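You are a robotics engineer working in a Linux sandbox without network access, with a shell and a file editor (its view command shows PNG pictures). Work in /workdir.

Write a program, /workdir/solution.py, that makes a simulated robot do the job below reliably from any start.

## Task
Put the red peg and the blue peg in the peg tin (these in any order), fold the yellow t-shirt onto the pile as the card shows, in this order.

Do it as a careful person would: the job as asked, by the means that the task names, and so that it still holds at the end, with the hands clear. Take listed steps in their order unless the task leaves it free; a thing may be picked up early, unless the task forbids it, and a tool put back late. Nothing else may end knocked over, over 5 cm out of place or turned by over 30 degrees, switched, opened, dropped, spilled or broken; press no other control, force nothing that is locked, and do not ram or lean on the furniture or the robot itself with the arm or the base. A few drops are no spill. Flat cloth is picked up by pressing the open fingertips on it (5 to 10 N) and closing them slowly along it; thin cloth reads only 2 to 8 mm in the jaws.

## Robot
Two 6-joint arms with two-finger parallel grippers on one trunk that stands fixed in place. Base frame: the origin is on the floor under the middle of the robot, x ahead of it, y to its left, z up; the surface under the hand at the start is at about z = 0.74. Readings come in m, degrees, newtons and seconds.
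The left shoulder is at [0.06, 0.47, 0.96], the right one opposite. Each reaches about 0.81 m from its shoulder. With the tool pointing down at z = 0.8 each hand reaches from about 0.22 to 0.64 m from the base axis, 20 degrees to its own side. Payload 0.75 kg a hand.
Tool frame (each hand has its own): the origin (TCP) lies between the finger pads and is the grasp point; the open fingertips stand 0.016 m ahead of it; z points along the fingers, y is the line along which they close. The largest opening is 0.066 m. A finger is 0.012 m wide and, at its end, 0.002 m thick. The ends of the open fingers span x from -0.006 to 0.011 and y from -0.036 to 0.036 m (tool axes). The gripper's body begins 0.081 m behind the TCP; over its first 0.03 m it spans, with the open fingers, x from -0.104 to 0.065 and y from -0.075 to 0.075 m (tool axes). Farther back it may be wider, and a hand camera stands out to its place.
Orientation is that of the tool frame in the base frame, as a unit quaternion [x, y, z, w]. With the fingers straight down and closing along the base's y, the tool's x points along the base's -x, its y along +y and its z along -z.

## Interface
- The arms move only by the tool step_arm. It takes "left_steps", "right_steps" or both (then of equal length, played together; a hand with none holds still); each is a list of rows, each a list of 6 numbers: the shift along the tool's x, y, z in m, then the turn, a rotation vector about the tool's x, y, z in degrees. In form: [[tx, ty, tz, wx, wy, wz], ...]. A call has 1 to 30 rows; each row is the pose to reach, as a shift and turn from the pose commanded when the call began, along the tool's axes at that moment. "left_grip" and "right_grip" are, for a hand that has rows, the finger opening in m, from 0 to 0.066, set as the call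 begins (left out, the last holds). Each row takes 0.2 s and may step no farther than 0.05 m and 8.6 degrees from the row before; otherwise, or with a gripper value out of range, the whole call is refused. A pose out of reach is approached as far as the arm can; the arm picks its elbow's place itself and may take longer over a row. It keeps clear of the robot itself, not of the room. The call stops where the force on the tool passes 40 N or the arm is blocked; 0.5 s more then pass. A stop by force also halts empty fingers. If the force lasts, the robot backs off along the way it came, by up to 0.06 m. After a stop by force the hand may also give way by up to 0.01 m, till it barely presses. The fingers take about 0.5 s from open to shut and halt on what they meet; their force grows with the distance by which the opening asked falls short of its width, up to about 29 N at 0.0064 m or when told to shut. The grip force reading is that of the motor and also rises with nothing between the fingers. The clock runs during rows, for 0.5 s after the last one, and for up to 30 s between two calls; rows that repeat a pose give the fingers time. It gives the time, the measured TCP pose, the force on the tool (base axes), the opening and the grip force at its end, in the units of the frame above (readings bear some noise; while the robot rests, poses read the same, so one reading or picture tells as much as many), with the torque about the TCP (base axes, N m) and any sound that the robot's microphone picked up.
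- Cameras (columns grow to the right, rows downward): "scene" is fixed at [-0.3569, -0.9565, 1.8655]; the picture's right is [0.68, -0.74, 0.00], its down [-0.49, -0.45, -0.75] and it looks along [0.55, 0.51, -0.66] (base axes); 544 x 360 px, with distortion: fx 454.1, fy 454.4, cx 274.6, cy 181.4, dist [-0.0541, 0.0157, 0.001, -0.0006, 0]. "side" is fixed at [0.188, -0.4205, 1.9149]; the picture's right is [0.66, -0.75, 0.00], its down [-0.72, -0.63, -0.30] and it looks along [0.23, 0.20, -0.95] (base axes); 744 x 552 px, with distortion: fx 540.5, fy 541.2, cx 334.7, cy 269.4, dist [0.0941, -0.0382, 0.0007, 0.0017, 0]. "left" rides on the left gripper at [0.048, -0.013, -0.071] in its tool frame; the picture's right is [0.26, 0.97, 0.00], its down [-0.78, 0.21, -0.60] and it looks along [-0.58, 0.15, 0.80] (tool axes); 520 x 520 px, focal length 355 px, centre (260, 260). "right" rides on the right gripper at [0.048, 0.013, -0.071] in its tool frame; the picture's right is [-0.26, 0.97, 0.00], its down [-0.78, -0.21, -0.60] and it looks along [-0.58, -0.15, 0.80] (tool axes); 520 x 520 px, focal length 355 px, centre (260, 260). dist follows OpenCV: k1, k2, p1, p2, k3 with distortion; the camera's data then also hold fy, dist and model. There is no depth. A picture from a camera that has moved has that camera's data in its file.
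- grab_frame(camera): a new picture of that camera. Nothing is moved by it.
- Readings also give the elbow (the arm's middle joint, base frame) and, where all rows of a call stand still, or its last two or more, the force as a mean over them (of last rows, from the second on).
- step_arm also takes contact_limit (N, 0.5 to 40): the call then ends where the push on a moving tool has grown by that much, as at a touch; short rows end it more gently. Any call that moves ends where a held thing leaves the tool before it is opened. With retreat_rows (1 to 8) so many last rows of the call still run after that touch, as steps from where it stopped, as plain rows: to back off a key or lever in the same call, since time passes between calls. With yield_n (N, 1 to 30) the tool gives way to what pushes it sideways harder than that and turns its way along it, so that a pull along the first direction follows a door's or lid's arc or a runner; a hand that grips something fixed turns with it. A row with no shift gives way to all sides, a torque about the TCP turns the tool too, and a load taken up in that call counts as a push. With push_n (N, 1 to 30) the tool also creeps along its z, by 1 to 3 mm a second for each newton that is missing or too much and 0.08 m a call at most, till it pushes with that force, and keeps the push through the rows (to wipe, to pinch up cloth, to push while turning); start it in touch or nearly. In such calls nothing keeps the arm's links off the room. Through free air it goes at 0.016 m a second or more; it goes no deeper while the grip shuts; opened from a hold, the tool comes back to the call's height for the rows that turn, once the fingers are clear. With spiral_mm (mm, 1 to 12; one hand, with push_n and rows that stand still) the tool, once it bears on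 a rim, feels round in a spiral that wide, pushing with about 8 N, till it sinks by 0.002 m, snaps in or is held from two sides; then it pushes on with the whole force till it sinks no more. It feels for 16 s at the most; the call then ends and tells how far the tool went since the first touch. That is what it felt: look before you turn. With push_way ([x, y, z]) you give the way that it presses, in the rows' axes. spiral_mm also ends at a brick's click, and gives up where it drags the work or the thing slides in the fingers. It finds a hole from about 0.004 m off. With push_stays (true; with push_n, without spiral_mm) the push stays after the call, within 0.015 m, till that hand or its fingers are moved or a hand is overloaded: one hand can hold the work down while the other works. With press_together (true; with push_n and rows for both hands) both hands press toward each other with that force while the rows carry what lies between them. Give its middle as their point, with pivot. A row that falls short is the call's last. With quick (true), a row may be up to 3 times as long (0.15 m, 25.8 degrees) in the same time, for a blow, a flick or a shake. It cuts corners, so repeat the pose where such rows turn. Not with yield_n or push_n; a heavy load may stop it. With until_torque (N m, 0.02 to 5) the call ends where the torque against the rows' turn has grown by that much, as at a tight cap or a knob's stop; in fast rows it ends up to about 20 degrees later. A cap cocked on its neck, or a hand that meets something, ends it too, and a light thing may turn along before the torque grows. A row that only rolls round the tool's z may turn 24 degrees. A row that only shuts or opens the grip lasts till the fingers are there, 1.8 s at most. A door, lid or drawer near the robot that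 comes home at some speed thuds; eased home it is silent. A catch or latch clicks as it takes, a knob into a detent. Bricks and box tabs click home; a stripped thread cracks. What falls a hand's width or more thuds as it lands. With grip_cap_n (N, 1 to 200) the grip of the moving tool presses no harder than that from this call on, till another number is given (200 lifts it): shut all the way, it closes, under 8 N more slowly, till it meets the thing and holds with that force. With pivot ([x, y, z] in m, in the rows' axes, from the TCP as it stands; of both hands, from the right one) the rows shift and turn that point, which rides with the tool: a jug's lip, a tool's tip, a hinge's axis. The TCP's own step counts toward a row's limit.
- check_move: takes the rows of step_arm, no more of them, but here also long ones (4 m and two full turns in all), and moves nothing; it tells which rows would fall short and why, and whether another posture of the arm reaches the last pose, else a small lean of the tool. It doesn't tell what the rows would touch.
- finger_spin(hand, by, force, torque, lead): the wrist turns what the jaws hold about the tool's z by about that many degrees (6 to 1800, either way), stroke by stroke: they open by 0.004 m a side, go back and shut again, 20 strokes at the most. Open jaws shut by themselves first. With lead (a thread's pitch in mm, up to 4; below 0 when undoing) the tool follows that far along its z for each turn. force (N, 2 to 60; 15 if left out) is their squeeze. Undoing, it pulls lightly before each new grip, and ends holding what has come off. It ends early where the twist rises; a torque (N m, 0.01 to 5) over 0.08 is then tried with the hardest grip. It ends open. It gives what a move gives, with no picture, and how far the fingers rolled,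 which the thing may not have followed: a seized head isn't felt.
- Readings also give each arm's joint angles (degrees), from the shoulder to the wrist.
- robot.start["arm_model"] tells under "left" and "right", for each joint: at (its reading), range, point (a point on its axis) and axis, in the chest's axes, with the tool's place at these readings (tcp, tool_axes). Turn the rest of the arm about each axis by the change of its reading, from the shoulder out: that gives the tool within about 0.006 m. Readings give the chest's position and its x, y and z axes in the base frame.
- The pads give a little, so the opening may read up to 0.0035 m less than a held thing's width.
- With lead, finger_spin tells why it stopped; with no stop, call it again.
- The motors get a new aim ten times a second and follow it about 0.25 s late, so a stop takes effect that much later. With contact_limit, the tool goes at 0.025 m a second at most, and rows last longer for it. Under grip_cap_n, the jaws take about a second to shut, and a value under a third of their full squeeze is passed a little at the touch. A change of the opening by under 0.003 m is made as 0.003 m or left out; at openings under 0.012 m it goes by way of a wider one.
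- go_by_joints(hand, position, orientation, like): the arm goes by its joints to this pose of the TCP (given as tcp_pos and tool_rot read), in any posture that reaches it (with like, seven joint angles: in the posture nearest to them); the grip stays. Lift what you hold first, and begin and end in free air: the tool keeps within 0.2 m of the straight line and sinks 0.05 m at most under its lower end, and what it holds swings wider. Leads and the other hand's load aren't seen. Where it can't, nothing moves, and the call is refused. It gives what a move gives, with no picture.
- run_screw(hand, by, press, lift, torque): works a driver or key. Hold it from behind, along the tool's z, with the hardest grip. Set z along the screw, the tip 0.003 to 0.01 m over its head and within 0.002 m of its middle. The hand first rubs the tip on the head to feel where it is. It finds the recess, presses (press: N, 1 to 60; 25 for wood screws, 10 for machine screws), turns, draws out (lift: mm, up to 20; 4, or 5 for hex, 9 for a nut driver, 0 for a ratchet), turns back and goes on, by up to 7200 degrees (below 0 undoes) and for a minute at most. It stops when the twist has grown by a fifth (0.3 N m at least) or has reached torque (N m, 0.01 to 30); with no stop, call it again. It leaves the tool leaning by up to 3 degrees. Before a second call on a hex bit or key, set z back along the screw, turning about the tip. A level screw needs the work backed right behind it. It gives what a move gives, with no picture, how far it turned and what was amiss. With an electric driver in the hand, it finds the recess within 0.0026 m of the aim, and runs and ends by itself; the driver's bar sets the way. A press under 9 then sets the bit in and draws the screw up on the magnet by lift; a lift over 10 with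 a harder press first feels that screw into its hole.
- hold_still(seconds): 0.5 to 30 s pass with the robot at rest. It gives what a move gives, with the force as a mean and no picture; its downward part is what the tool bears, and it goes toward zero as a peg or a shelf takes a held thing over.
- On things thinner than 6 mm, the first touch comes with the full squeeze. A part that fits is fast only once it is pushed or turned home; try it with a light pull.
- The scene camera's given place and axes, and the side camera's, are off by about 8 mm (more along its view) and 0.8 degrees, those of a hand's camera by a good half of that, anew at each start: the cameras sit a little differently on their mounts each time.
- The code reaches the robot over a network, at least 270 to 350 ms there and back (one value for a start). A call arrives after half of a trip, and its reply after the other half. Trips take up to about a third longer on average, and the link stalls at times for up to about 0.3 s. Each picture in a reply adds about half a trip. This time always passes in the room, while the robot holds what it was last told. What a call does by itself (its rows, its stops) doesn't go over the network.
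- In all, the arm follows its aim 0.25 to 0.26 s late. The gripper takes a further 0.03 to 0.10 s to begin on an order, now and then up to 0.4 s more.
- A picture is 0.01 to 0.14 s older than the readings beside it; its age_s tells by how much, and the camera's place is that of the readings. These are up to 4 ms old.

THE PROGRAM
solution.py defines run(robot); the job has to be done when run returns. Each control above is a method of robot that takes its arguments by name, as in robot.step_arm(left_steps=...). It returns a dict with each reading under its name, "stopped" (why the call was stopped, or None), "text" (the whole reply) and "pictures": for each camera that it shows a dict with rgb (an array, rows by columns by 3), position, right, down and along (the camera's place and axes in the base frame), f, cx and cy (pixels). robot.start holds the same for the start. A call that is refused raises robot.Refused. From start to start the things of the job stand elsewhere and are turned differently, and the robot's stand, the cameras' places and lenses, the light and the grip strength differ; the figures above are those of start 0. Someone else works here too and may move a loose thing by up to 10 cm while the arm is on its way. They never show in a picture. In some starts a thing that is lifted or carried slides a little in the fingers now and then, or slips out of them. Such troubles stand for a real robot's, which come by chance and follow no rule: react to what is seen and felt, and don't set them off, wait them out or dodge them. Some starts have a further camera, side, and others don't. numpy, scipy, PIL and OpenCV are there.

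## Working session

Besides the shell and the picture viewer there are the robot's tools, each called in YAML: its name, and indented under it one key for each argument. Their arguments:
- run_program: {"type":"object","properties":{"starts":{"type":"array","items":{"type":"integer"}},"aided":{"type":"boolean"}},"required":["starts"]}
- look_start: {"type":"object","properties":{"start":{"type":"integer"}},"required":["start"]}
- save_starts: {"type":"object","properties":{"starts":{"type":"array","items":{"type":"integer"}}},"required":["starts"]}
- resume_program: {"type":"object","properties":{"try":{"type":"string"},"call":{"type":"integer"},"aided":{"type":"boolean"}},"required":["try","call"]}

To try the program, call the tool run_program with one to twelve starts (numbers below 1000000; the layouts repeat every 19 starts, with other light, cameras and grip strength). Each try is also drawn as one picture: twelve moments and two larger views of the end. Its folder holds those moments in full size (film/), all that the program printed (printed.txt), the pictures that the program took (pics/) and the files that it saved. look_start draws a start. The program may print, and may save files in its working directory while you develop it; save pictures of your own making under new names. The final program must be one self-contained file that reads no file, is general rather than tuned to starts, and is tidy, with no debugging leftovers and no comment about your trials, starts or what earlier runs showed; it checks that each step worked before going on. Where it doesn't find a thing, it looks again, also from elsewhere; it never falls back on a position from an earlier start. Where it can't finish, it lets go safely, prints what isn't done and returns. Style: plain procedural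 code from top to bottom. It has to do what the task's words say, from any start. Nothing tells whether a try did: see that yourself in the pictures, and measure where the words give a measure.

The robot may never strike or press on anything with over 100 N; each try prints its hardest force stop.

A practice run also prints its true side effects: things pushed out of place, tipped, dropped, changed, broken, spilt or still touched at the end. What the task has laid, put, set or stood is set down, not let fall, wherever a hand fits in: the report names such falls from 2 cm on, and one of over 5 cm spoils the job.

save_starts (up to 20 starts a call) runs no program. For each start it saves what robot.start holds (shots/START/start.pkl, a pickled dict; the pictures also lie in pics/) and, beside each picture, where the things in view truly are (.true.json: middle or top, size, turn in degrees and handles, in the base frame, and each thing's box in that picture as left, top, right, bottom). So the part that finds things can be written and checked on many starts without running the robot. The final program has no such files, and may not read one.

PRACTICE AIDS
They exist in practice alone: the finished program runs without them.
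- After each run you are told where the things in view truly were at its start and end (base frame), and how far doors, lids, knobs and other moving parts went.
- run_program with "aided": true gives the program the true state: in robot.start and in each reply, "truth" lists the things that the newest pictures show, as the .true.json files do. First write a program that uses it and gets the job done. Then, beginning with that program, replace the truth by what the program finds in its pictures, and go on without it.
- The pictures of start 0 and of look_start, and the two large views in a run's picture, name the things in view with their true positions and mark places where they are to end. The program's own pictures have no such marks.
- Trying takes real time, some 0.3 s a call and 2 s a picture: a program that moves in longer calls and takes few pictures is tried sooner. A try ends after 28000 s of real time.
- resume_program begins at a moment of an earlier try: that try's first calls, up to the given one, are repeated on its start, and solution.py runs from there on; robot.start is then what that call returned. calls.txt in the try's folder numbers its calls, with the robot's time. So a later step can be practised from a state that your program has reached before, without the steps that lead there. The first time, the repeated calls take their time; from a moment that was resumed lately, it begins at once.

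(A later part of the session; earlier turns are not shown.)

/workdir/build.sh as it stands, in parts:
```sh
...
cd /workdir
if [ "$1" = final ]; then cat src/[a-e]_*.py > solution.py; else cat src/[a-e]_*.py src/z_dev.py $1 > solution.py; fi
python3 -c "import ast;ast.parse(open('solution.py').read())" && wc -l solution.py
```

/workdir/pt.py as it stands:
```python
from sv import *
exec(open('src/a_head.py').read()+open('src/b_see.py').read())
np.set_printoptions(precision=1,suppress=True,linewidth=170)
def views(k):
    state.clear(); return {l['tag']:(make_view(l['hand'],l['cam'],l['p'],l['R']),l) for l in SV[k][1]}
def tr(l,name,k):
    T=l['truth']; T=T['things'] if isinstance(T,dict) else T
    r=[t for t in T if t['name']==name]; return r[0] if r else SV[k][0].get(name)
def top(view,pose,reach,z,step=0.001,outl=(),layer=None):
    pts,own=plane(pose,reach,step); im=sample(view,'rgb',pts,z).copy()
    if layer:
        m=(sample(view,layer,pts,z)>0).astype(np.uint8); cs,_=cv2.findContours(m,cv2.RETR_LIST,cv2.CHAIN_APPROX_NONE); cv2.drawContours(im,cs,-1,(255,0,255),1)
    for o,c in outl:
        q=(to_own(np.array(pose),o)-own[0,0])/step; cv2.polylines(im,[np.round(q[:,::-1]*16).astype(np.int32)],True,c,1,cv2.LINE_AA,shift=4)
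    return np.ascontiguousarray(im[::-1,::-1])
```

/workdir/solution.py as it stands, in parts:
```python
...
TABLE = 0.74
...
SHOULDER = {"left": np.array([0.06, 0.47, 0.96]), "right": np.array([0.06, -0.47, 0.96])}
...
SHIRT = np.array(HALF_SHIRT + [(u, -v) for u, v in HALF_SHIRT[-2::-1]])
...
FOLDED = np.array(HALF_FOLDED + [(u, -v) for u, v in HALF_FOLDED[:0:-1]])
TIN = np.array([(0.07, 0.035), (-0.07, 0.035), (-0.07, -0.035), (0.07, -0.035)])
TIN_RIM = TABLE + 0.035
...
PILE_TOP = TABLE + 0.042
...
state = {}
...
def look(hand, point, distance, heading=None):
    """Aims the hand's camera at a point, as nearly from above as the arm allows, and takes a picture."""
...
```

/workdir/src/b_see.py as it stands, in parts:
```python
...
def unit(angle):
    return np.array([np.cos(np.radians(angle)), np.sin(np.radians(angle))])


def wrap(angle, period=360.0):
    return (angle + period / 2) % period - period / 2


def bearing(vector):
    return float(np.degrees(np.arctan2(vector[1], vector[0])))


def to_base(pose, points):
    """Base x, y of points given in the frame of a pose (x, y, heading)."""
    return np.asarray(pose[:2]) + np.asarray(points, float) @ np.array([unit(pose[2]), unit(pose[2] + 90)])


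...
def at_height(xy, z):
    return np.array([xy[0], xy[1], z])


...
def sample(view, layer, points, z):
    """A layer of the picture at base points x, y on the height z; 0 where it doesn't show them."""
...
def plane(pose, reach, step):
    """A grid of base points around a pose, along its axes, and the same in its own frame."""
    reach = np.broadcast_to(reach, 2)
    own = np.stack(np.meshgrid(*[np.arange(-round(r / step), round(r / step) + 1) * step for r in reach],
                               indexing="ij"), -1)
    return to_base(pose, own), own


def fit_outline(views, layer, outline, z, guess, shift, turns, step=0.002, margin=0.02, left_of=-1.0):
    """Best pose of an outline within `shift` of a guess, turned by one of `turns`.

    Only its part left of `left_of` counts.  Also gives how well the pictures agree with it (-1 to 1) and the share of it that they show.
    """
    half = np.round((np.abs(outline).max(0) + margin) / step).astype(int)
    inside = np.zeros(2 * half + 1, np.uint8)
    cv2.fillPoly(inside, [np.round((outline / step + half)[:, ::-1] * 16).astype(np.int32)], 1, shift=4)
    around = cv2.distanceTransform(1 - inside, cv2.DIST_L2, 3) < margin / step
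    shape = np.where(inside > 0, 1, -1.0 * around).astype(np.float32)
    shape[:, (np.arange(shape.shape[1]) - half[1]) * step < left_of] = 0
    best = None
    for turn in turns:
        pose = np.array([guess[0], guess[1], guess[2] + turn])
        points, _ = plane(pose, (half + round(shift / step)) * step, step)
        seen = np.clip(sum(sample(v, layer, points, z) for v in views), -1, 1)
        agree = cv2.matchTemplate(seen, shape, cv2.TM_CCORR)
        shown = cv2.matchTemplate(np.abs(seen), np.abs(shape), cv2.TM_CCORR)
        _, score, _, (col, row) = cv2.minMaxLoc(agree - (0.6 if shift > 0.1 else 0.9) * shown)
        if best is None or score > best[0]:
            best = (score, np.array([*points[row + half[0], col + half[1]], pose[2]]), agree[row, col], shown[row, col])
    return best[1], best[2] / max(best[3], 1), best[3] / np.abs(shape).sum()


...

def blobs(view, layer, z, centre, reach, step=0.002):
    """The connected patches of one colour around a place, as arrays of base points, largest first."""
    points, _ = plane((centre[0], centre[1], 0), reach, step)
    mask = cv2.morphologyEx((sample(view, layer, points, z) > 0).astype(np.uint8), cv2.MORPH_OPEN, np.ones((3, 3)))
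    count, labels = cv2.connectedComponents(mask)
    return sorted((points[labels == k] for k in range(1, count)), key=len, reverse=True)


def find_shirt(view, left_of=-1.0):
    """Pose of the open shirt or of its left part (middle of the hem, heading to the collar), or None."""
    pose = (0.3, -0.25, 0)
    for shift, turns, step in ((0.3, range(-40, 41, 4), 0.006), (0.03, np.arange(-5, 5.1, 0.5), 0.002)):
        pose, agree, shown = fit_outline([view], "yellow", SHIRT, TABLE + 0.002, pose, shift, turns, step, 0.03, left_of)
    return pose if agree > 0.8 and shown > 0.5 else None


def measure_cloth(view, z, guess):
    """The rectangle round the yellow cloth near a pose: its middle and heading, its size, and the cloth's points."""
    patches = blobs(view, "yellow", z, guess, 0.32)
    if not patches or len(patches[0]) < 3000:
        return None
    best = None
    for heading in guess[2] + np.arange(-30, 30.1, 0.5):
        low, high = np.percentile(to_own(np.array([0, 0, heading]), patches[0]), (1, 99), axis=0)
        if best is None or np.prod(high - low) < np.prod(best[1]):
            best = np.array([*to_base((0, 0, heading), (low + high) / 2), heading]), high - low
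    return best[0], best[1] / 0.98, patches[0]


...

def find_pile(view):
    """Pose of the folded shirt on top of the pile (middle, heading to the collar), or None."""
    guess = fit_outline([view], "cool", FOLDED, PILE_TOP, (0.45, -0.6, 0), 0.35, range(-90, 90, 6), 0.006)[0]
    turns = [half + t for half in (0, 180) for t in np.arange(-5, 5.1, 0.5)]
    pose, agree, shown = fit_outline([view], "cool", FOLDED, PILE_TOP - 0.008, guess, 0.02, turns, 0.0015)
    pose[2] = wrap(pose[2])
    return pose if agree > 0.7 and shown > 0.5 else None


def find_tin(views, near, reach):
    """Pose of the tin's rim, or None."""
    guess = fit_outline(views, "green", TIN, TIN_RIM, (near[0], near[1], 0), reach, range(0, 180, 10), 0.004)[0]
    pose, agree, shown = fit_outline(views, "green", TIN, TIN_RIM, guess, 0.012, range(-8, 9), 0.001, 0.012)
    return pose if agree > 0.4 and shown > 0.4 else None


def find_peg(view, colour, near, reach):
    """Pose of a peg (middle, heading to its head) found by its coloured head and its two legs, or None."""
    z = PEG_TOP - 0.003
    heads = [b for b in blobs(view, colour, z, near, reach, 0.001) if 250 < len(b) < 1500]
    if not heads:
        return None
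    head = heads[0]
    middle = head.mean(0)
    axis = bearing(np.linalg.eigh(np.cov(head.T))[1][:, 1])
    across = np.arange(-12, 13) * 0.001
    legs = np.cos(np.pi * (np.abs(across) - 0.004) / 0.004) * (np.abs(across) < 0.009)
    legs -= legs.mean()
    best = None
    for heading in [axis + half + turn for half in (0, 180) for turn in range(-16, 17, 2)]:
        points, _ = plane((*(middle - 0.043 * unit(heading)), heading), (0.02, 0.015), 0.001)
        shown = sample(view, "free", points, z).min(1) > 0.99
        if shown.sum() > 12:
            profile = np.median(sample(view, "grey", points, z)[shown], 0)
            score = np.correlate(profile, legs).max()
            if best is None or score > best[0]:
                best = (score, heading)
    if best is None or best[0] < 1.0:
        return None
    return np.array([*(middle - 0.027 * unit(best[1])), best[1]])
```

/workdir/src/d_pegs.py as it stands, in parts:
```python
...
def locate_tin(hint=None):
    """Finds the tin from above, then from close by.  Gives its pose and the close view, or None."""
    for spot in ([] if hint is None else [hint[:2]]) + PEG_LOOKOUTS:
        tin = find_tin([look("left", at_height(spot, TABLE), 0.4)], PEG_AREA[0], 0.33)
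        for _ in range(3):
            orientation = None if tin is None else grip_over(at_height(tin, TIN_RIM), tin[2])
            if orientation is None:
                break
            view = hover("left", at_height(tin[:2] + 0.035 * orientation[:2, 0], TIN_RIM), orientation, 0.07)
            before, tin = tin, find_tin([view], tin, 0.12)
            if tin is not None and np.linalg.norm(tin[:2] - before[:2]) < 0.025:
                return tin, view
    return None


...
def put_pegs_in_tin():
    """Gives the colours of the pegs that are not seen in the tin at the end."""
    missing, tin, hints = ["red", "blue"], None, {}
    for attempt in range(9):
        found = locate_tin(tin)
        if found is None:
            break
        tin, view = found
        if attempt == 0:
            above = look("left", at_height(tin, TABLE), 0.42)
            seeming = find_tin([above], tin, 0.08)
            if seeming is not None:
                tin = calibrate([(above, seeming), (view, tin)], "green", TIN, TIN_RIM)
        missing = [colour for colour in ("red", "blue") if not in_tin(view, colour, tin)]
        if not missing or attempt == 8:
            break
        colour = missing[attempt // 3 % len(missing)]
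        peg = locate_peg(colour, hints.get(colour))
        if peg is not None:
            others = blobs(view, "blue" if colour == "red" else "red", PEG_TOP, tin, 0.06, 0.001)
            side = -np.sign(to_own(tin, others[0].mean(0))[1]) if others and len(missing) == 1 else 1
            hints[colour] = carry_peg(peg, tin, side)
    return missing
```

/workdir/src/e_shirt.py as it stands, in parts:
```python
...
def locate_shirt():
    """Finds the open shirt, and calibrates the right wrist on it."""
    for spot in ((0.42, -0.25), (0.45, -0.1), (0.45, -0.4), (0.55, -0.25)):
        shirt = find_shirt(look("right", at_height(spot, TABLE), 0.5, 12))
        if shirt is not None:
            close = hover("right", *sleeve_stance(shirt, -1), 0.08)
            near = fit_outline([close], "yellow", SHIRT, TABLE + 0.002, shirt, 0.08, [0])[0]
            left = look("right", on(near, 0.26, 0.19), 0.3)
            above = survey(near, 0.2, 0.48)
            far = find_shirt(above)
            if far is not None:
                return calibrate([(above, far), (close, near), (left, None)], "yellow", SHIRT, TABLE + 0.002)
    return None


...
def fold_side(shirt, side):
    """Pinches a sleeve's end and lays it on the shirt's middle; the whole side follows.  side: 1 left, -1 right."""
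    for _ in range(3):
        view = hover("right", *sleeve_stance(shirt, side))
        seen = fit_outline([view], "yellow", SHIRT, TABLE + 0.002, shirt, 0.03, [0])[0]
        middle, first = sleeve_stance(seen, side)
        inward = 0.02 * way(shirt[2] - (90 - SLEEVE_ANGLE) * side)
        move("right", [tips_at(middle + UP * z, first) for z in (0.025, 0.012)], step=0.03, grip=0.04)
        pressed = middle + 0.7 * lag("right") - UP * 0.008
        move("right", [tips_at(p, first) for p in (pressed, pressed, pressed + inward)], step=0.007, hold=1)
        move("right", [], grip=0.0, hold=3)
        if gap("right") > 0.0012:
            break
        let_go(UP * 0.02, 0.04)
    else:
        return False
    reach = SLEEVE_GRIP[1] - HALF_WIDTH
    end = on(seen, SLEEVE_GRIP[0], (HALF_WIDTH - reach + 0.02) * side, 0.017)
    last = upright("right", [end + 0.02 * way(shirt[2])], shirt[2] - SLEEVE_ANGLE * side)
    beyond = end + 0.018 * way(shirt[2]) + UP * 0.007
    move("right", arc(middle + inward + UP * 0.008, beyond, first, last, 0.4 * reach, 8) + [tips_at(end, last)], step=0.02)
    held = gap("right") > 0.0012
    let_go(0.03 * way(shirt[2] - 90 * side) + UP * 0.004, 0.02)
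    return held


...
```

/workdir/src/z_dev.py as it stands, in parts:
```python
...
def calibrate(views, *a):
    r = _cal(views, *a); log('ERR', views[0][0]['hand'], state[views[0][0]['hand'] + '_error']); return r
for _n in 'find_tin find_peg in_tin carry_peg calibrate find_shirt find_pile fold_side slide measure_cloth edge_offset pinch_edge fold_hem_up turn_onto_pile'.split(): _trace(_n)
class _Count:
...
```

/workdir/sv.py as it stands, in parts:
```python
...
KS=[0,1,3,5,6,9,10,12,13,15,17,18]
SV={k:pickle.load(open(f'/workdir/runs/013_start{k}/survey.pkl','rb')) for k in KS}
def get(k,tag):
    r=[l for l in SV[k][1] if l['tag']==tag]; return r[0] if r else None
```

```bash
cd /workdir; python3 - <<'E'
s=open('src/b_see.py').read()
a=s.index('def fit_outline'); b=s.index('def blobs')
s=s[:a]+'''def search_outline(view, layer, outline, z, guess, shift, turns, step, left_of=-1.0):
    """Best pose of an outline within `shift` of a guess, turned by one of `turns`.

    Only its part left of `left_of` counts.  Also gives how well the picture agrees with it (-1 to 1)
    and the share of it that the picture shows.
    """
    margin = 0.02
    half = np.round((np.abs(outline).max(0) + margin) / step).astype(int)
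    inside = np.zeros(2 * half + 1, np.uint8)
    cv2.fillPoly(inside, [np.round((outline / step + half)[:, ::-1] * 16).astype(np.int32)], 1, shift=4)
    around = cv2.distanceTransform(1 - inside, cv2.DIST_L2, 3) < margin / step
    shape = np.where(inside > 0, 1, -1.0 * around).astype(np.float32)
    shape[:, (np.arange(shape.shape[1]) - half[1]) * step < left_of] = 0
    best = None
    for heading in guess[2] + np.array(turns, float):
        points, _ = plane((guess[0], guess[1], heading), (half + round(shift / step)) * step, step)
        seen = sample(view, layer, points, z)
        agree = cv2.matchTemplate(seen, shape, cv2.TM_CCORR)
        shown = cv2.matchTemplate(np.abs(seen), np.abs(shape), cv2.TM_CCORR)
        _, score, _, (col, row) = cv2.minMaxLoc(agree - 0.6 * shown)
        if best is None or score > best[0]:
            best = (score, np.array([*points[row + half[0], col + half[1]], heading]), agree[row, col], shown[row, col])
    return best[1], best[2] / max(best[3], 1), best[3] / np.abs(shape).sum()


def fit_outline(views, layer, outline, z, pose, left_of=-1.0, may_turn=True, wrist=None):
    """Pulls an outline from a nearby pose onto the edges in the views.

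    With a first guess `wrist`, the wrist's error (pitch, side, roll) is fitted along with it and kept.
    """
    edge = np.concatenate([np.linspace(a, b, int(np.linalg.norm(b - a) / 0.004) + 2)[:-1]
                           for a, b in zip(outline, np.roll(outline, -1, 0))])
    edge = edge[edge[:, 1] > left_of]
    for view in views:
        mask = (view[layer] > 0).astype(np.uint8)
        view["distance"] = cv2.distanceTransform(mask, cv2.DIST_L2, 5) - cv2.distanceTransform(1 - mask, cv2.DIST_L2, 5)
        view["clear"] = cv2.erode(view["free"], np.ones((9, 9)), borderValue=0)

    def posed(values):
        if wrist is not None:
            state[views[0]["hand"] + "_error"] = values[3:]
        return pose + values[:3] * [0.01, 0.01, may_turn]

    def misfit(values):
        points = to_base(posed(values), edge)[None]
        return np.concatenate([sample(v, "distance", points, z)[0] * (sample(v, "clear", points, z)[0] > 0.99)
                               * (v["position"][2] - z) / 0.4 for v in views] + [0.3 * values])

    def slopes(values):
        return np.stack([misfit(values + d) - misfit(values - d) for d in 0.1 * np.eye(len(values))], 1) / 0.2

    values = np.concatenate([np.zeros(3), [] if wrist is None else wrist])
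    for scale in (8, 2):
        values = least_squares(misfit, values, slopes, loss="cauchy", f_scale=scale, max_nfev=40).x
    return posed(values)


def calibrate(views, far, near, layer, outline, z):
    """Finds the wrist's error from an outline that seems to lie at `far` in the first view, from high up,
    and at `near` in the second, from close by.  Gives its true pose.
    """
    hand, high, low = views[0]["hand"], views[0]["tool"][0], views[1]["tool"][0]
    lean = np.degrees((far - near)[:2] / (high[2] - low[2]))
    azimuth = bearing(high - SHOULDER[hand])
    wrist = state.get(hand + "_error", np.zeros(3)) + [lean @ unit(azimuth), lean @ unit(azimuth + 90), 0]
    return fit_outline(views, layer, outline, z, near, wrist=wrist)


'''+s[b:]
a=s.index('def find_shirt'); b=s.index('def measure_cloth')
s=s[:a]+'''def find_shirt(view, left_of=-1.0):
    """Pose of the open shirt or of its left part (middle of the hem, heading to the collar), or None."""
    pose, agree, shown = search_outline(view, "yellow", SHIRT, TABLE, (0.3, -0.25, 0), 0.3, range(-40, 41, 3), 0.005, left_of)
    return fit_outline([view], "yellow", SHIRT, TABLE + 0.002, pose, left_of) if agree > 0.75 and shown > 0.45 else None


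def find_sleeve(view, shirt, shift):
    """The shirt's pose, shifted to fit the sleeve in a close view."""
    pose = search_outline(view, "yellow", SHIRT, TABLE + 0.002, shirt, shift, [0], 0.002)[0]
    return fit_outline([view], "yellow", SHIRT, TABLE + 0.002, pose, may_turn=False)


'''+s[b:]
a=s.index('def find_pile'); b=s.index('def find_peg')
s=s[:a]+'''def find_pile(view):
    """Pose of the folded shirt on top of the pile (middle, heading to the collar), or None."""
    z = PILE_TOP - 0.008
    pose = search_outline(view, "cool", FOLDED, z, (0.45, -0.6, 0), 0.35, range(-90, 90, 6), 0.006)[0]
    turns = [half + turn for half in (0, 180) for turn in range(-6, 7)]
    pose, agree, shown = search_outline(view, "cool", FOLDED, z, pose, 0.02, turns, 0.002)
    pose[2] = wrap(pose[2])
    return fit_outline([view], "cool", FOLDED, z, pose) if agree > 0.7 and shown > 0.5 else None


def find_tin(view, near, reach):
    """Pose of the tin's rim, or None."""
    pose = search_outline(view, "green", TIN, TIN_RIM, (near[0], near[1], 0), reach, range(0, 180, 8), 0.004)[0]
    pose, agree, shown = search_outline(view, "green", TIN, TIN_RIM, pose, 0.012, range(-8, 9), 0.001)
    return pose if agree > 0.5 and shown > 0.45 else None


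'''+s[b:]
s=s.replace("agree - 0.6 * shown","agree - 0.5 * shown")
open('src/b_see.py','w').write(s)
s=open('src/d_pegs.py').read()
s=s.replace('find_tin([look("left", at_height(spot, TABLE), 0.4)],','find_tin(look("left", at_height(spot, TABLE), 0.4),').replace("find_tin([view],","find_tin(view,").replace("find_tin([above],","find_tin(above,")
s=s.replace('calibrate([(above, seeming), (view, tin)], "green"','calibrate([above, view], seeming, tin, "green"')
open('src/d_pegs.py','w').write(s)
s=open('src/e_shirt.py').read()
s=s.replace('fit_outline([close], "yellow", SHIRT, TABLE + 0.002, shirt, 0.08, [0])[0]','find_sleeve(close, shirt, 0.08)').replace('fit_outline([view], "yellow", SHIRT, TABLE + 0.002, shirt, 0.03, [0])[0]','find_sleeve(view, shirt, 0.03)')
s=s.replace('calibrate([(above, far), (close, near), (left, None)], "yellow"','calibrate([above, close, left], far, near, "yellow"')
open('src/e_shirt.py','w').write(s)
s=open('src/z_dev.py').read()
s=s.replace("views[0][0]['hand'], state[views[0][0]['hand']","views[0]['hand'], state[views[0]['hand']").replace("find_shirt find_pile","find_shirt find_sleeve find_pile")
open('src/z_dev.py','w').write(s)
E
cat > t6.py <<'E'
from pt import *
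import time
A=np.load('v/err.npy')
def err(p,c,yaw,per=360): return None if p is None else np.array([*((p[:2]-np.array(c[:2]))*1000),wrap(p[2]-yaw,per)]).round(0).astype(int).tolist()
import solution
fo=fit_outline
def fit_outline(*a,**k):
    if 'wrist' in k: state['w0']=k['wrist']
    return fo(*a,**k)
for i,k in enumerate(KS):
    V=views(k); T=SV[k][0]; t0=time.time()
    c=np.array(T['yellow t-shirt']['own_corners']); o=(c[0]+c[1])[:2]/2; yw=bearing(c[1]-c[0])-90
    far=find_shirt(V['shirt0'][0]); near=find_sleeve(V['sleeveR'][0],far,0.08)
    P=calibrate([V['shirt0'][0],V['sleeveR'][0]]+[V[g][0] for g in ('sleeveL',) if g in V and k!=15],far,near,'yellow',SHIRT,TABLE+.002)
    t=tr(V['pile2'][1],'folded blue t-shirt',k)
    print(k,A[i].mean(0),state['w0'],state['right_error'],err(P,o,yw),err(find_shirt(V['shirt1'][0],-0.04),o,yw),'pile',[err(find_pile(V[g][0]),t['centre'],t['yaw']+90) for g in ('pile1','pile2','pile3')],round(time.time()-t0,1),end=' ')
    t=T['peg tin']; print([err(find_tin(V[g][0],(0.42,0.12),0.33),t['centre'],t['yaw'],180) for g in ('L1','L2','tin')])
E
python3 t6.py
```

```text
Traceback (most recent call last):
  File "/workdir/t6.py", line 16, in <module>
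    print(k,A[i].mean(0),state['w0'],state['right_error'],err(P,o,yw),err(find_shirt(V['shirt1'][0],-0.04),o,yw),'pile',[err(find_pile(V[g][0]),t['centre'],t['yaw']+90) for g in ('pile1','pile2','pile3')],round(time.time()-t0,1),end=' ')
                         ~~~~~^^^^^^
KeyError: 'w0'
```

```bash
cd /workdir && ls && cat build.sh && cat src/a_head.py src/b_see.py
```

```text
apex.py
build.sh
cstat.py
exp
os_.py
pics
pt.py
rp.py
runs
shots
show.py
show2.py
solution.py
src
start0
sv.py
t1.py
t2.py
t3.py
t4.py
t5.py
t6.py
t7.py
t8.py
tools.py
v
#!/bin/bash
# build.sh [variant file] : dev build;  build.sh final : clean build
cd /workdir
if [ "$1" = final ]; then cat src/[a-e]_*.py > solution.py; else cat src/[a-e]_*.py src/z_dev.py $1 > solution.py; fi
python3 -c "import ast;ast.parse(open('solution.py').read())" && wc -l solution.py
"""Puts two pegs in their tin, then folds a t-shirt onto a pile.

The left hand does the pegs and the right hand the shirt.  Everything is found with the hand
cameras: first from above, then from close by just before the fingers touch it.
"""
import cv2
import numpy as np
from scipy.optimize import least_squares
from scipy.spatial.transform import Rotation

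TABLE = 0.74
UP = np.array([0.0, 0.0, 1.0])
OPEN = 0.066
TIP = 0.016                                     # the fingertips stand this far ahead of the TCP
SHOULDER = {"left": np.array([0.06, 0.47, 0.96]), "right": np.array([0.06, -0.47, 0.96])}
MIRROR = {"left": -1, "right": 1}

# Outlines in each thing's own frame.  For garments the first axis runs from hem to collar.
HALF_SHIRT = [(0.0, 0.168), (0.262, 0.168), (0.249, 0.21), (0.342, 0.262), (0.415, 0.14),
              (0.435, 0.075), (0.45, 0.06), (0.435, 0.0)]
SHIRT = np.array(HALF_SHIRT + [(u, -v) for u, v in HALF_SHIRT[-2::-1]])
HALF_FOLDED = [(-0.108, 0.0), (-0.105, 0.075), (-0.093, 0.085), (0.0, 0.089), (0.093, 0.089), (0.098, 0.064),
               (0.11, 0.052), (0.098, 0.02)]
FOLDED = np.array(HALF_FOLDED + [(u, -v) for u, v in HALF_FOLDED[:0:-1]])
TIN = np.array([(0.07, 0.035), (-0.07, 0.035), (-0.07, -0.035), (0.07, -0.035)])
TIN_RIM = TABLE + 0.035
PEG_TOP = TABLE + 0.016
PILE_TOP = TABLE + 0.042

# The open fingers in the right hand's picture, tip corner first; the left hand's is its mirror image.
FINGERS = [np.array([(141, 222), (155, 248), (103, 580), (-60, 580), (-60, 326)]),
           np.array([(378, 165), (381, 198), (580, 560), (580, 179)])]

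state = {}


# ---------------------------------------------------------------- plane geometry

def unit(angle):
    return np.array([np.cos(np.radians(angle)), np.sin(np.radians(angle))])


def wrap(angle, period=360.0):
    return (angle + period / 2) % period - period / 2


def bearing(vector):
    return float(np.degrees(np.arctan2(vector[1], vector[0])))


def to_base(pose, points):
    """Base x, y of points given in the frame of a pose (x, y, heading)."""
    return np.asarray(pose[:2]) + np.asarray(points, float) @ np.array([unit(pose[2]), unit(pose[2] + 90)])


def to_own(pose, points):
    return (np.asarray(points, float)[..., :2] - pose[:2]) @ np.array([unit(pose[2]), unit(pose[2] + 90)]).T


def at_height(xy, z):
    return np.array([xy[0], xy[1], z])


# ---------------------------------------------------------------- pictures

def finger_outlines(hand):
    return [f if hand == "right" else f * [-1, 1] + [519, 0] for f in FINGERS]


def locate_fingers(hand, grey):
    """Pixel shift of each dark fingertip from its nominal place, from all pictures taken so far."""
    state.setdefault(hand + "_greys", []).append(grey)
    mean = np.mean(state[hand + "_greys"], 0)
    shifts = []
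    for outline in finger_outlines(hand):
        col, row = outline[0]
        shape = cv2.fillPoly(np.zeros((121, 121), np.float32), [(outline - outline[0] + 60).astype(np.int32)], 1)
        edge = cv2.GaussianBlur(shape, (0, 0), 4) - cv2.GaussianBlur(shape, (0, 0), 1)
        match = cv2.matchTemplate(mean[row - 105:row + 106, col - 105:col + 106], edge - edge.mean(), cv2.TM_CCORR)
        _, best, _, place = cv2.minMaxLoc(match)
        shifts.append(np.array(place) - 45 if best > 0.1 * np.abs(edge).sum() else None)
    return None if any(s is None for s in shifts) else shifts


def wrist_error(hand, position, orientation):
    """The turn from the tool's orientation as it is read to the true one."""
    along = orientation[:, 2]
    across = at_height(unit(bearing(position - 0.2 * along - SHOULDER[hand]) + 90), 0)
    turn = np.radians(state.get(hand + "_error", np.zeros(3))) @ np.array([across, np.cross(across, along), along])
    return Rotation.from_rotvec(turn).as_matrix()


def make_view(hand, picture, position, orientation):
    """A picture with its camera's place corrected by where the fingertips show, and its colour classes."""
    view = {"hand": hand, "tool": (position, orientation), "f": picture["f"], "centre": np.array([picture["cx"], picture["cy"]]),
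            "axes": np.array([picture["right"], picture["down"], picture["along"]], float),
            "position": np.array(picture["position"], float), "rgb": picture["rgb"]}
    red, green, blue = cv2.split(cv2.GaussianBlur(picture["rgb"].astype(np.float32), (0, 0), 1.0) + 4)
    view["grey"] = np.log(red + green + blue)
    shifts = locate_fingers(hand, view["grey"])
    outlines = finger_outlines(hand)
    if shifts is not None:
        rows, moved = [], []
        for outline, shift, depth in zip(outlines, shifts, (0.1012, 0.0912)):
            x, y = (outline[0] + shift - view["centre"]) / view["f"]
            rows += [(-1, 0, x), (0, -1, y)]
            moved += list(shift * depth / view["f"])
        view["position"] += np.linalg.lstsq(np.array(rows), np.array(moved), rcond=None)[0] @ view["axes"]
        outlines = [o + s for o, s in zip(outlines, shifts)]
    free = np.ones(picture["rgb"].shape[:2], np.uint8)
    for outline in outlines:
        cv2.fillPoly(free, [outline.astype(np.int32)], 0)
    free = cv2.erode(free, np.ones((17, 17) if shifts is not None else (61, 61), np.uint8))
    warm, gold = np.log(red / green), np.log(green / blue)
    lit = np.maximum(np.maximum(red, green), blue) > 30
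    view["free"] = free.astype(np.float32)
    for name, mask in (("yellow", lit & (gold - 0.7 * warm > 0.4) & (warm > -0.02) & (gold > 0.5)),
                       ("red", lit & (warm > 0.55) & (warm - gold > 0.4)),
                       ("blue", lit & (warm + gold < -0.08) & (gold < 0)),
                       ("cool", lit & (warm + gold < 0.15)),
                       ("green", (warm < 0.1) & (gold > 0) & (red < 190) & (gold - warm > 0.06) & (gold < 0.6))):
        view[name] = np.where(mask, 1, -1).astype(np.float32) * view["free"]
    return view


def sample(view, layer, points, z):
    """A layer of the picture at base points x, y on the height z; 0 where it doesn't show them."""
    tcp, turn = view["tool"][0], wrist_error(view["hand"], *view["tool"])
    points = np.concatenate([points, np.full(points.shape[:-1] + (1,), z)], -1)
    rays = ((points - tcp) @ turn + tcp - view["position"]) @ view["axes"].T
    pixels = (view["centre"] - 0.5 + view["f"] * rays[..., :2] / np.maximum(rays[..., 2:], 1e-3)).astype(np.float32)
    return cv2.remap(view[layer], np.clip(pixels, -9, 9999), None, cv2.INTER_LINEAR)


def plane(pose, reach, step):
    """A grid of base points around a pose, along its axes, and the same in its own frame."""
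    reach = np.broadcast_to(reach, 2)
    own = np.stack(np.meshgrid(*[np.arange(-round(r / step), round(r / step) + 1) * step for r in reach],
                               indexing="ij"), -1)
    return to_base(pose, own), own


def search_outline(view, layer, outline, z, guess, shift, turns, step, left_of=-1.0):
    """Best pose of an outline within `shift` of a guess, turned by one of `turns`.

    Only its part left of `left_of` counts.  Also gives how well the picture agrees with it (-1 to 1)
    and the share of it that the picture shows.
    """
    margin = 0.02
    half = np.round((np.abs(outline).max(0) + margin) / step).astype(int)
    inside = np.zeros(2 * half + 1, np.uint8)
    cv2.fillPoly(inside, [np.round((outline / step + half)[:, ::-1] * 16).astype(np.int32)], 1, shift=4)
    around = cv2.distanceTransform(1 - inside, cv2.DIST_L2, 3) < margin / step
    shape = np.where(inside > 0, 1, -1.0 * around).astype(np.float32)
    shape[:, (np.arange(shape.shape[1]) - half[1]) * step < left_of] = 0
    best = None
    for heading in guess[2] + np.array(turns, float):
        points, _ = plane((guess[0], guess[1], heading), (half + round(shift / step)) * step, step)
        seen = sample(view, layer, points, z)
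        agree = cv2.matchTemplate(seen, shape, cv2.TM_CCORR)
        shown = cv2.matchTemplate(np.abs(seen), np.abs(shape), cv2.TM_CCORR)
        _, score, _, (col, row) = cv2.minMaxLoc(agree - 0.5 * shown)
        if best is None or score > best[0]:
            best = (score, np.array([*points[row + half[0], col + half[1]], heading]), agree[row, col], shown[row, col])
    return best[1], best[2] / max(best[3], 1), best[3] / np.abs(shape).sum()


def fit_outline(views, layer, outline, z, pose, left_of=-1.0, may_turn=True, wrist=None):
    """Pulls an outline from a nearby pose onto the edges in the views.

    With a first guess `wrist`, the wrist's error (pitch, side, roll) is fitted along with it and kept.
    """
    edge = np.concatenate([np.linspace(a, b, int(np.linalg.norm(b - a) / 0.004) + 2)[:-1]
                           for a, b in zip(outline, np.roll(outline, -1, 0))])
    edge = edge[edge[:, 1] > left_of]
    for view in views:
        mask = (view[layer] > 0).astype(np.uint8)
        view["distance"] = cv2.distanceTransform(mask, cv2.DIST_L2, 5) - cv2.distanceTransform(1 - mask, cv2.DIST_L2, 5)
        view["clear"] = cv2.erode(view["free"], np.ones((9, 9)), borderValue=0)

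    def posed(values):
        if wrist is not None:
            state[views[0]["hand"] + "_error"] = values[3:]
        return pose + values[:3] * [0.01, 0.01, may_turn]

    def misfit(values):
        points = to_base(posed(values), edge)[None]
        return np.concatenate([sample(v, "distance", points, z)[0] * (sample(v, "clear", points, z)[0] > 0.99)
                               * (v["position"][2] - z) / 0.4 for v in views] + [0.3 * values])

    def slopes(values):
        return np.stack([misfit(values + d) - misfit(values - d) for d in 0.1 * np.eye(len(values))], 1) / 0.2

    values = np.concatenate([np.zeros(3), [] if wrist is None else wrist])
    for scale in (8, 2):
        values = least_squares(misfit, values, slopes, loss="cauchy", f_scale=scale, max_nfev=40).x
    return posed(values)


def calibrate(views, far, near, layer, outline, z):
    """Finds the wrist's error from an outline that seems to lie at `far` in the first view, from high up,
    and at `near` in the second, from close by.  Gives its true pose.
    """
    hand, high, low = views[0]["hand"], views[0]["tool"][0], views[1]["tool"][0]
    lean = np.degrees((far - near)[:2] / (high[2] - low[2]))
    azimuth = bearing(high - SHOULDER[hand])
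    wrist = state.get(hand + "_error", np.zeros(3)) + [lean @ unit(azimuth), lean @ unit(azimuth + 90), 0]
    return fit_outline(views, layer, outline, z, near, wrist=wrist)


def blobs(view, layer, z, centre, reach, step=0.002):
    """The connected patches of one colour around a place, as arrays of base points, largest first."""
    points, _ = plane((centre[0], centre[1], 0), reach, step)
    mask = cv2.morphologyEx((sample(view, layer, points, z) > 0).astype(np.uint8), cv2.MORPH_OPEN, np.ones((3, 3)))
    count, labels = cv2.connectedComponents(mask)
    return sorted((points[labels == k] for k in range(1, count)), key=len, reverse=True)


def find_shirt(view, left_of=-1.0):
    """Pose of the open shirt or of its left part (middle of the hem, heading to the collar), or None."""
    pose, agree, shown = search_outline(view, "yellow", SHIRT, TABLE, (0.3, -0.25, 0), 0.3, range(-40, 41, 3), 0.005, left_of)
    return fit_outline([view], "yellow", SHIRT, TABLE + 0.002, pose, left_of) if agree > 0.75 and shown > 0.45 else None


def find_sleeve(view, shirt, shift):
    """The shirt's pose, shifted to fit the sleeve in a close view."""
    pose = search_outline(view, "yellow", SHIRT, TABLE + 0.002, shirt, shift, [0], 0.002)[0]
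    return fit_outline([view], "yellow", SHIRT, TABLE + 0.002, pose, may_turn=False)


def measure_cloth(view, z, guess):
    """The rectangle round the yellow cloth near a pose: its middle and heading, its size, and the cloth's points."""
    patches = blobs(view, "yellow", z, guess, 0.32)
    if not patches or len(patches[0]) < 3000:
        return None
    best = None
    for heading in guess[2] + np.arange(-30, 30.1, 0.5):
        low, high = np.percentile(to_own(np.array([0, 0, heading]), patches[0]), (1, 99), axis=0)
        if best is None or np.prod(high - low) < np.prod(best[1]):
            best = np.array([*to_base((0, 0, heading), (low + high) / 2), heading]), high - low
    return best[0], best[1] / 0.98, patches[0]


def edge_offset(view, point, outward, z):
    """How far beyond a point, in the direction `outward`, the yellow cloth ends; None if that doesn't show."""
    points, own = plane((point[0], point[1], outward), (0.045, 0.015), 0.001)
    profile = sample(view, "yellow", points, z).mean(1)
    end = int(np.argmax(np.cumsum(profile)))
    return own[end, 0, 0] if profile[:end].sum() > 5 and profile[end:].sum() < -5 else None


def find_pile(view):
    """Pose of the folded shirt on top of the pile (middle, heading to the collar), or None."""
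    z = PILE_TOP - 0.008
    pose = search_outline(view, "cool", FOLDED, z, (0.45, -0.6, 0), 0.35, range(-90, 90, 6), 0.006)[0]
    turns = [half + turn for half in (0, 180) for turn in range(-6, 7)]
    pose, agree, shown = search_outline(view, "cool", FOLDED, z, pose, 0.02, turns, 0.002)
    pose[2] = wrap(pose[2])
    return fit_outline([view], "cool", FOLDED, z, pose) if agree > 0.7 and shown > 0.5 else None


def find_tin(view, near, reach):
    """Pose of the tin's rim, or None."""
    pose = search_outline(view, "green", TIN, TIN_RIM, (near[0], near[1], 0), reach, range(0, 180, 8), 0.004)[0]
    pose, agree, shown = search_outline(view, "green", TIN, TIN_RIM, pose, 0.012, range(-8, 9), 0.001)
    return pose if agree > 0.5 and shown > 0.45 else None


def find_peg(view, colour, near, reach):
    """Pose of a peg (middle, heading to its head) found by its coloured head and its two legs, or None."""
    z = PEG_TOP - 0.003
    heads = [b for b in blobs(view, colour, z, near, reach, 0.001) if 250 < len(b) < 1500]
    if not heads:
        return None
    head = heads[0]
    middle = head.mean(0)
    axis = bearing(np.linalg.eigh(np.cov(head.T))[1][:, 1])
    across = np.arange(-12, 13) * 0.001
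    legs = np.cos(np.pi * (np.abs(across) - 0.004) / 0.004) * (np.abs(across) < 0.009)
    legs -= legs.mean()
    best = None
    for heading in [axis + half + turn for half in (0, 180) for turn in range(-16, 17, 2)]:
        points, _ = plane((*(middle - 0.043 * unit(heading)), heading), (0.02, 0.015), 0.001)
        shown = sample(view, "free", points, z).min(1) > 0.99
        if shown.sum() > 12:
            profile = np.median(sample(view, "grey", points, z)[shown], 0)
            score = np.correlate(profile, legs).max()
            if best is None or score > best[0]:
                best = (score, heading)
    if best is None or best[0] < 1.0:
        return None
    return np.array([*(middle - 0.027 * unit(best[1])), best[1]])
```

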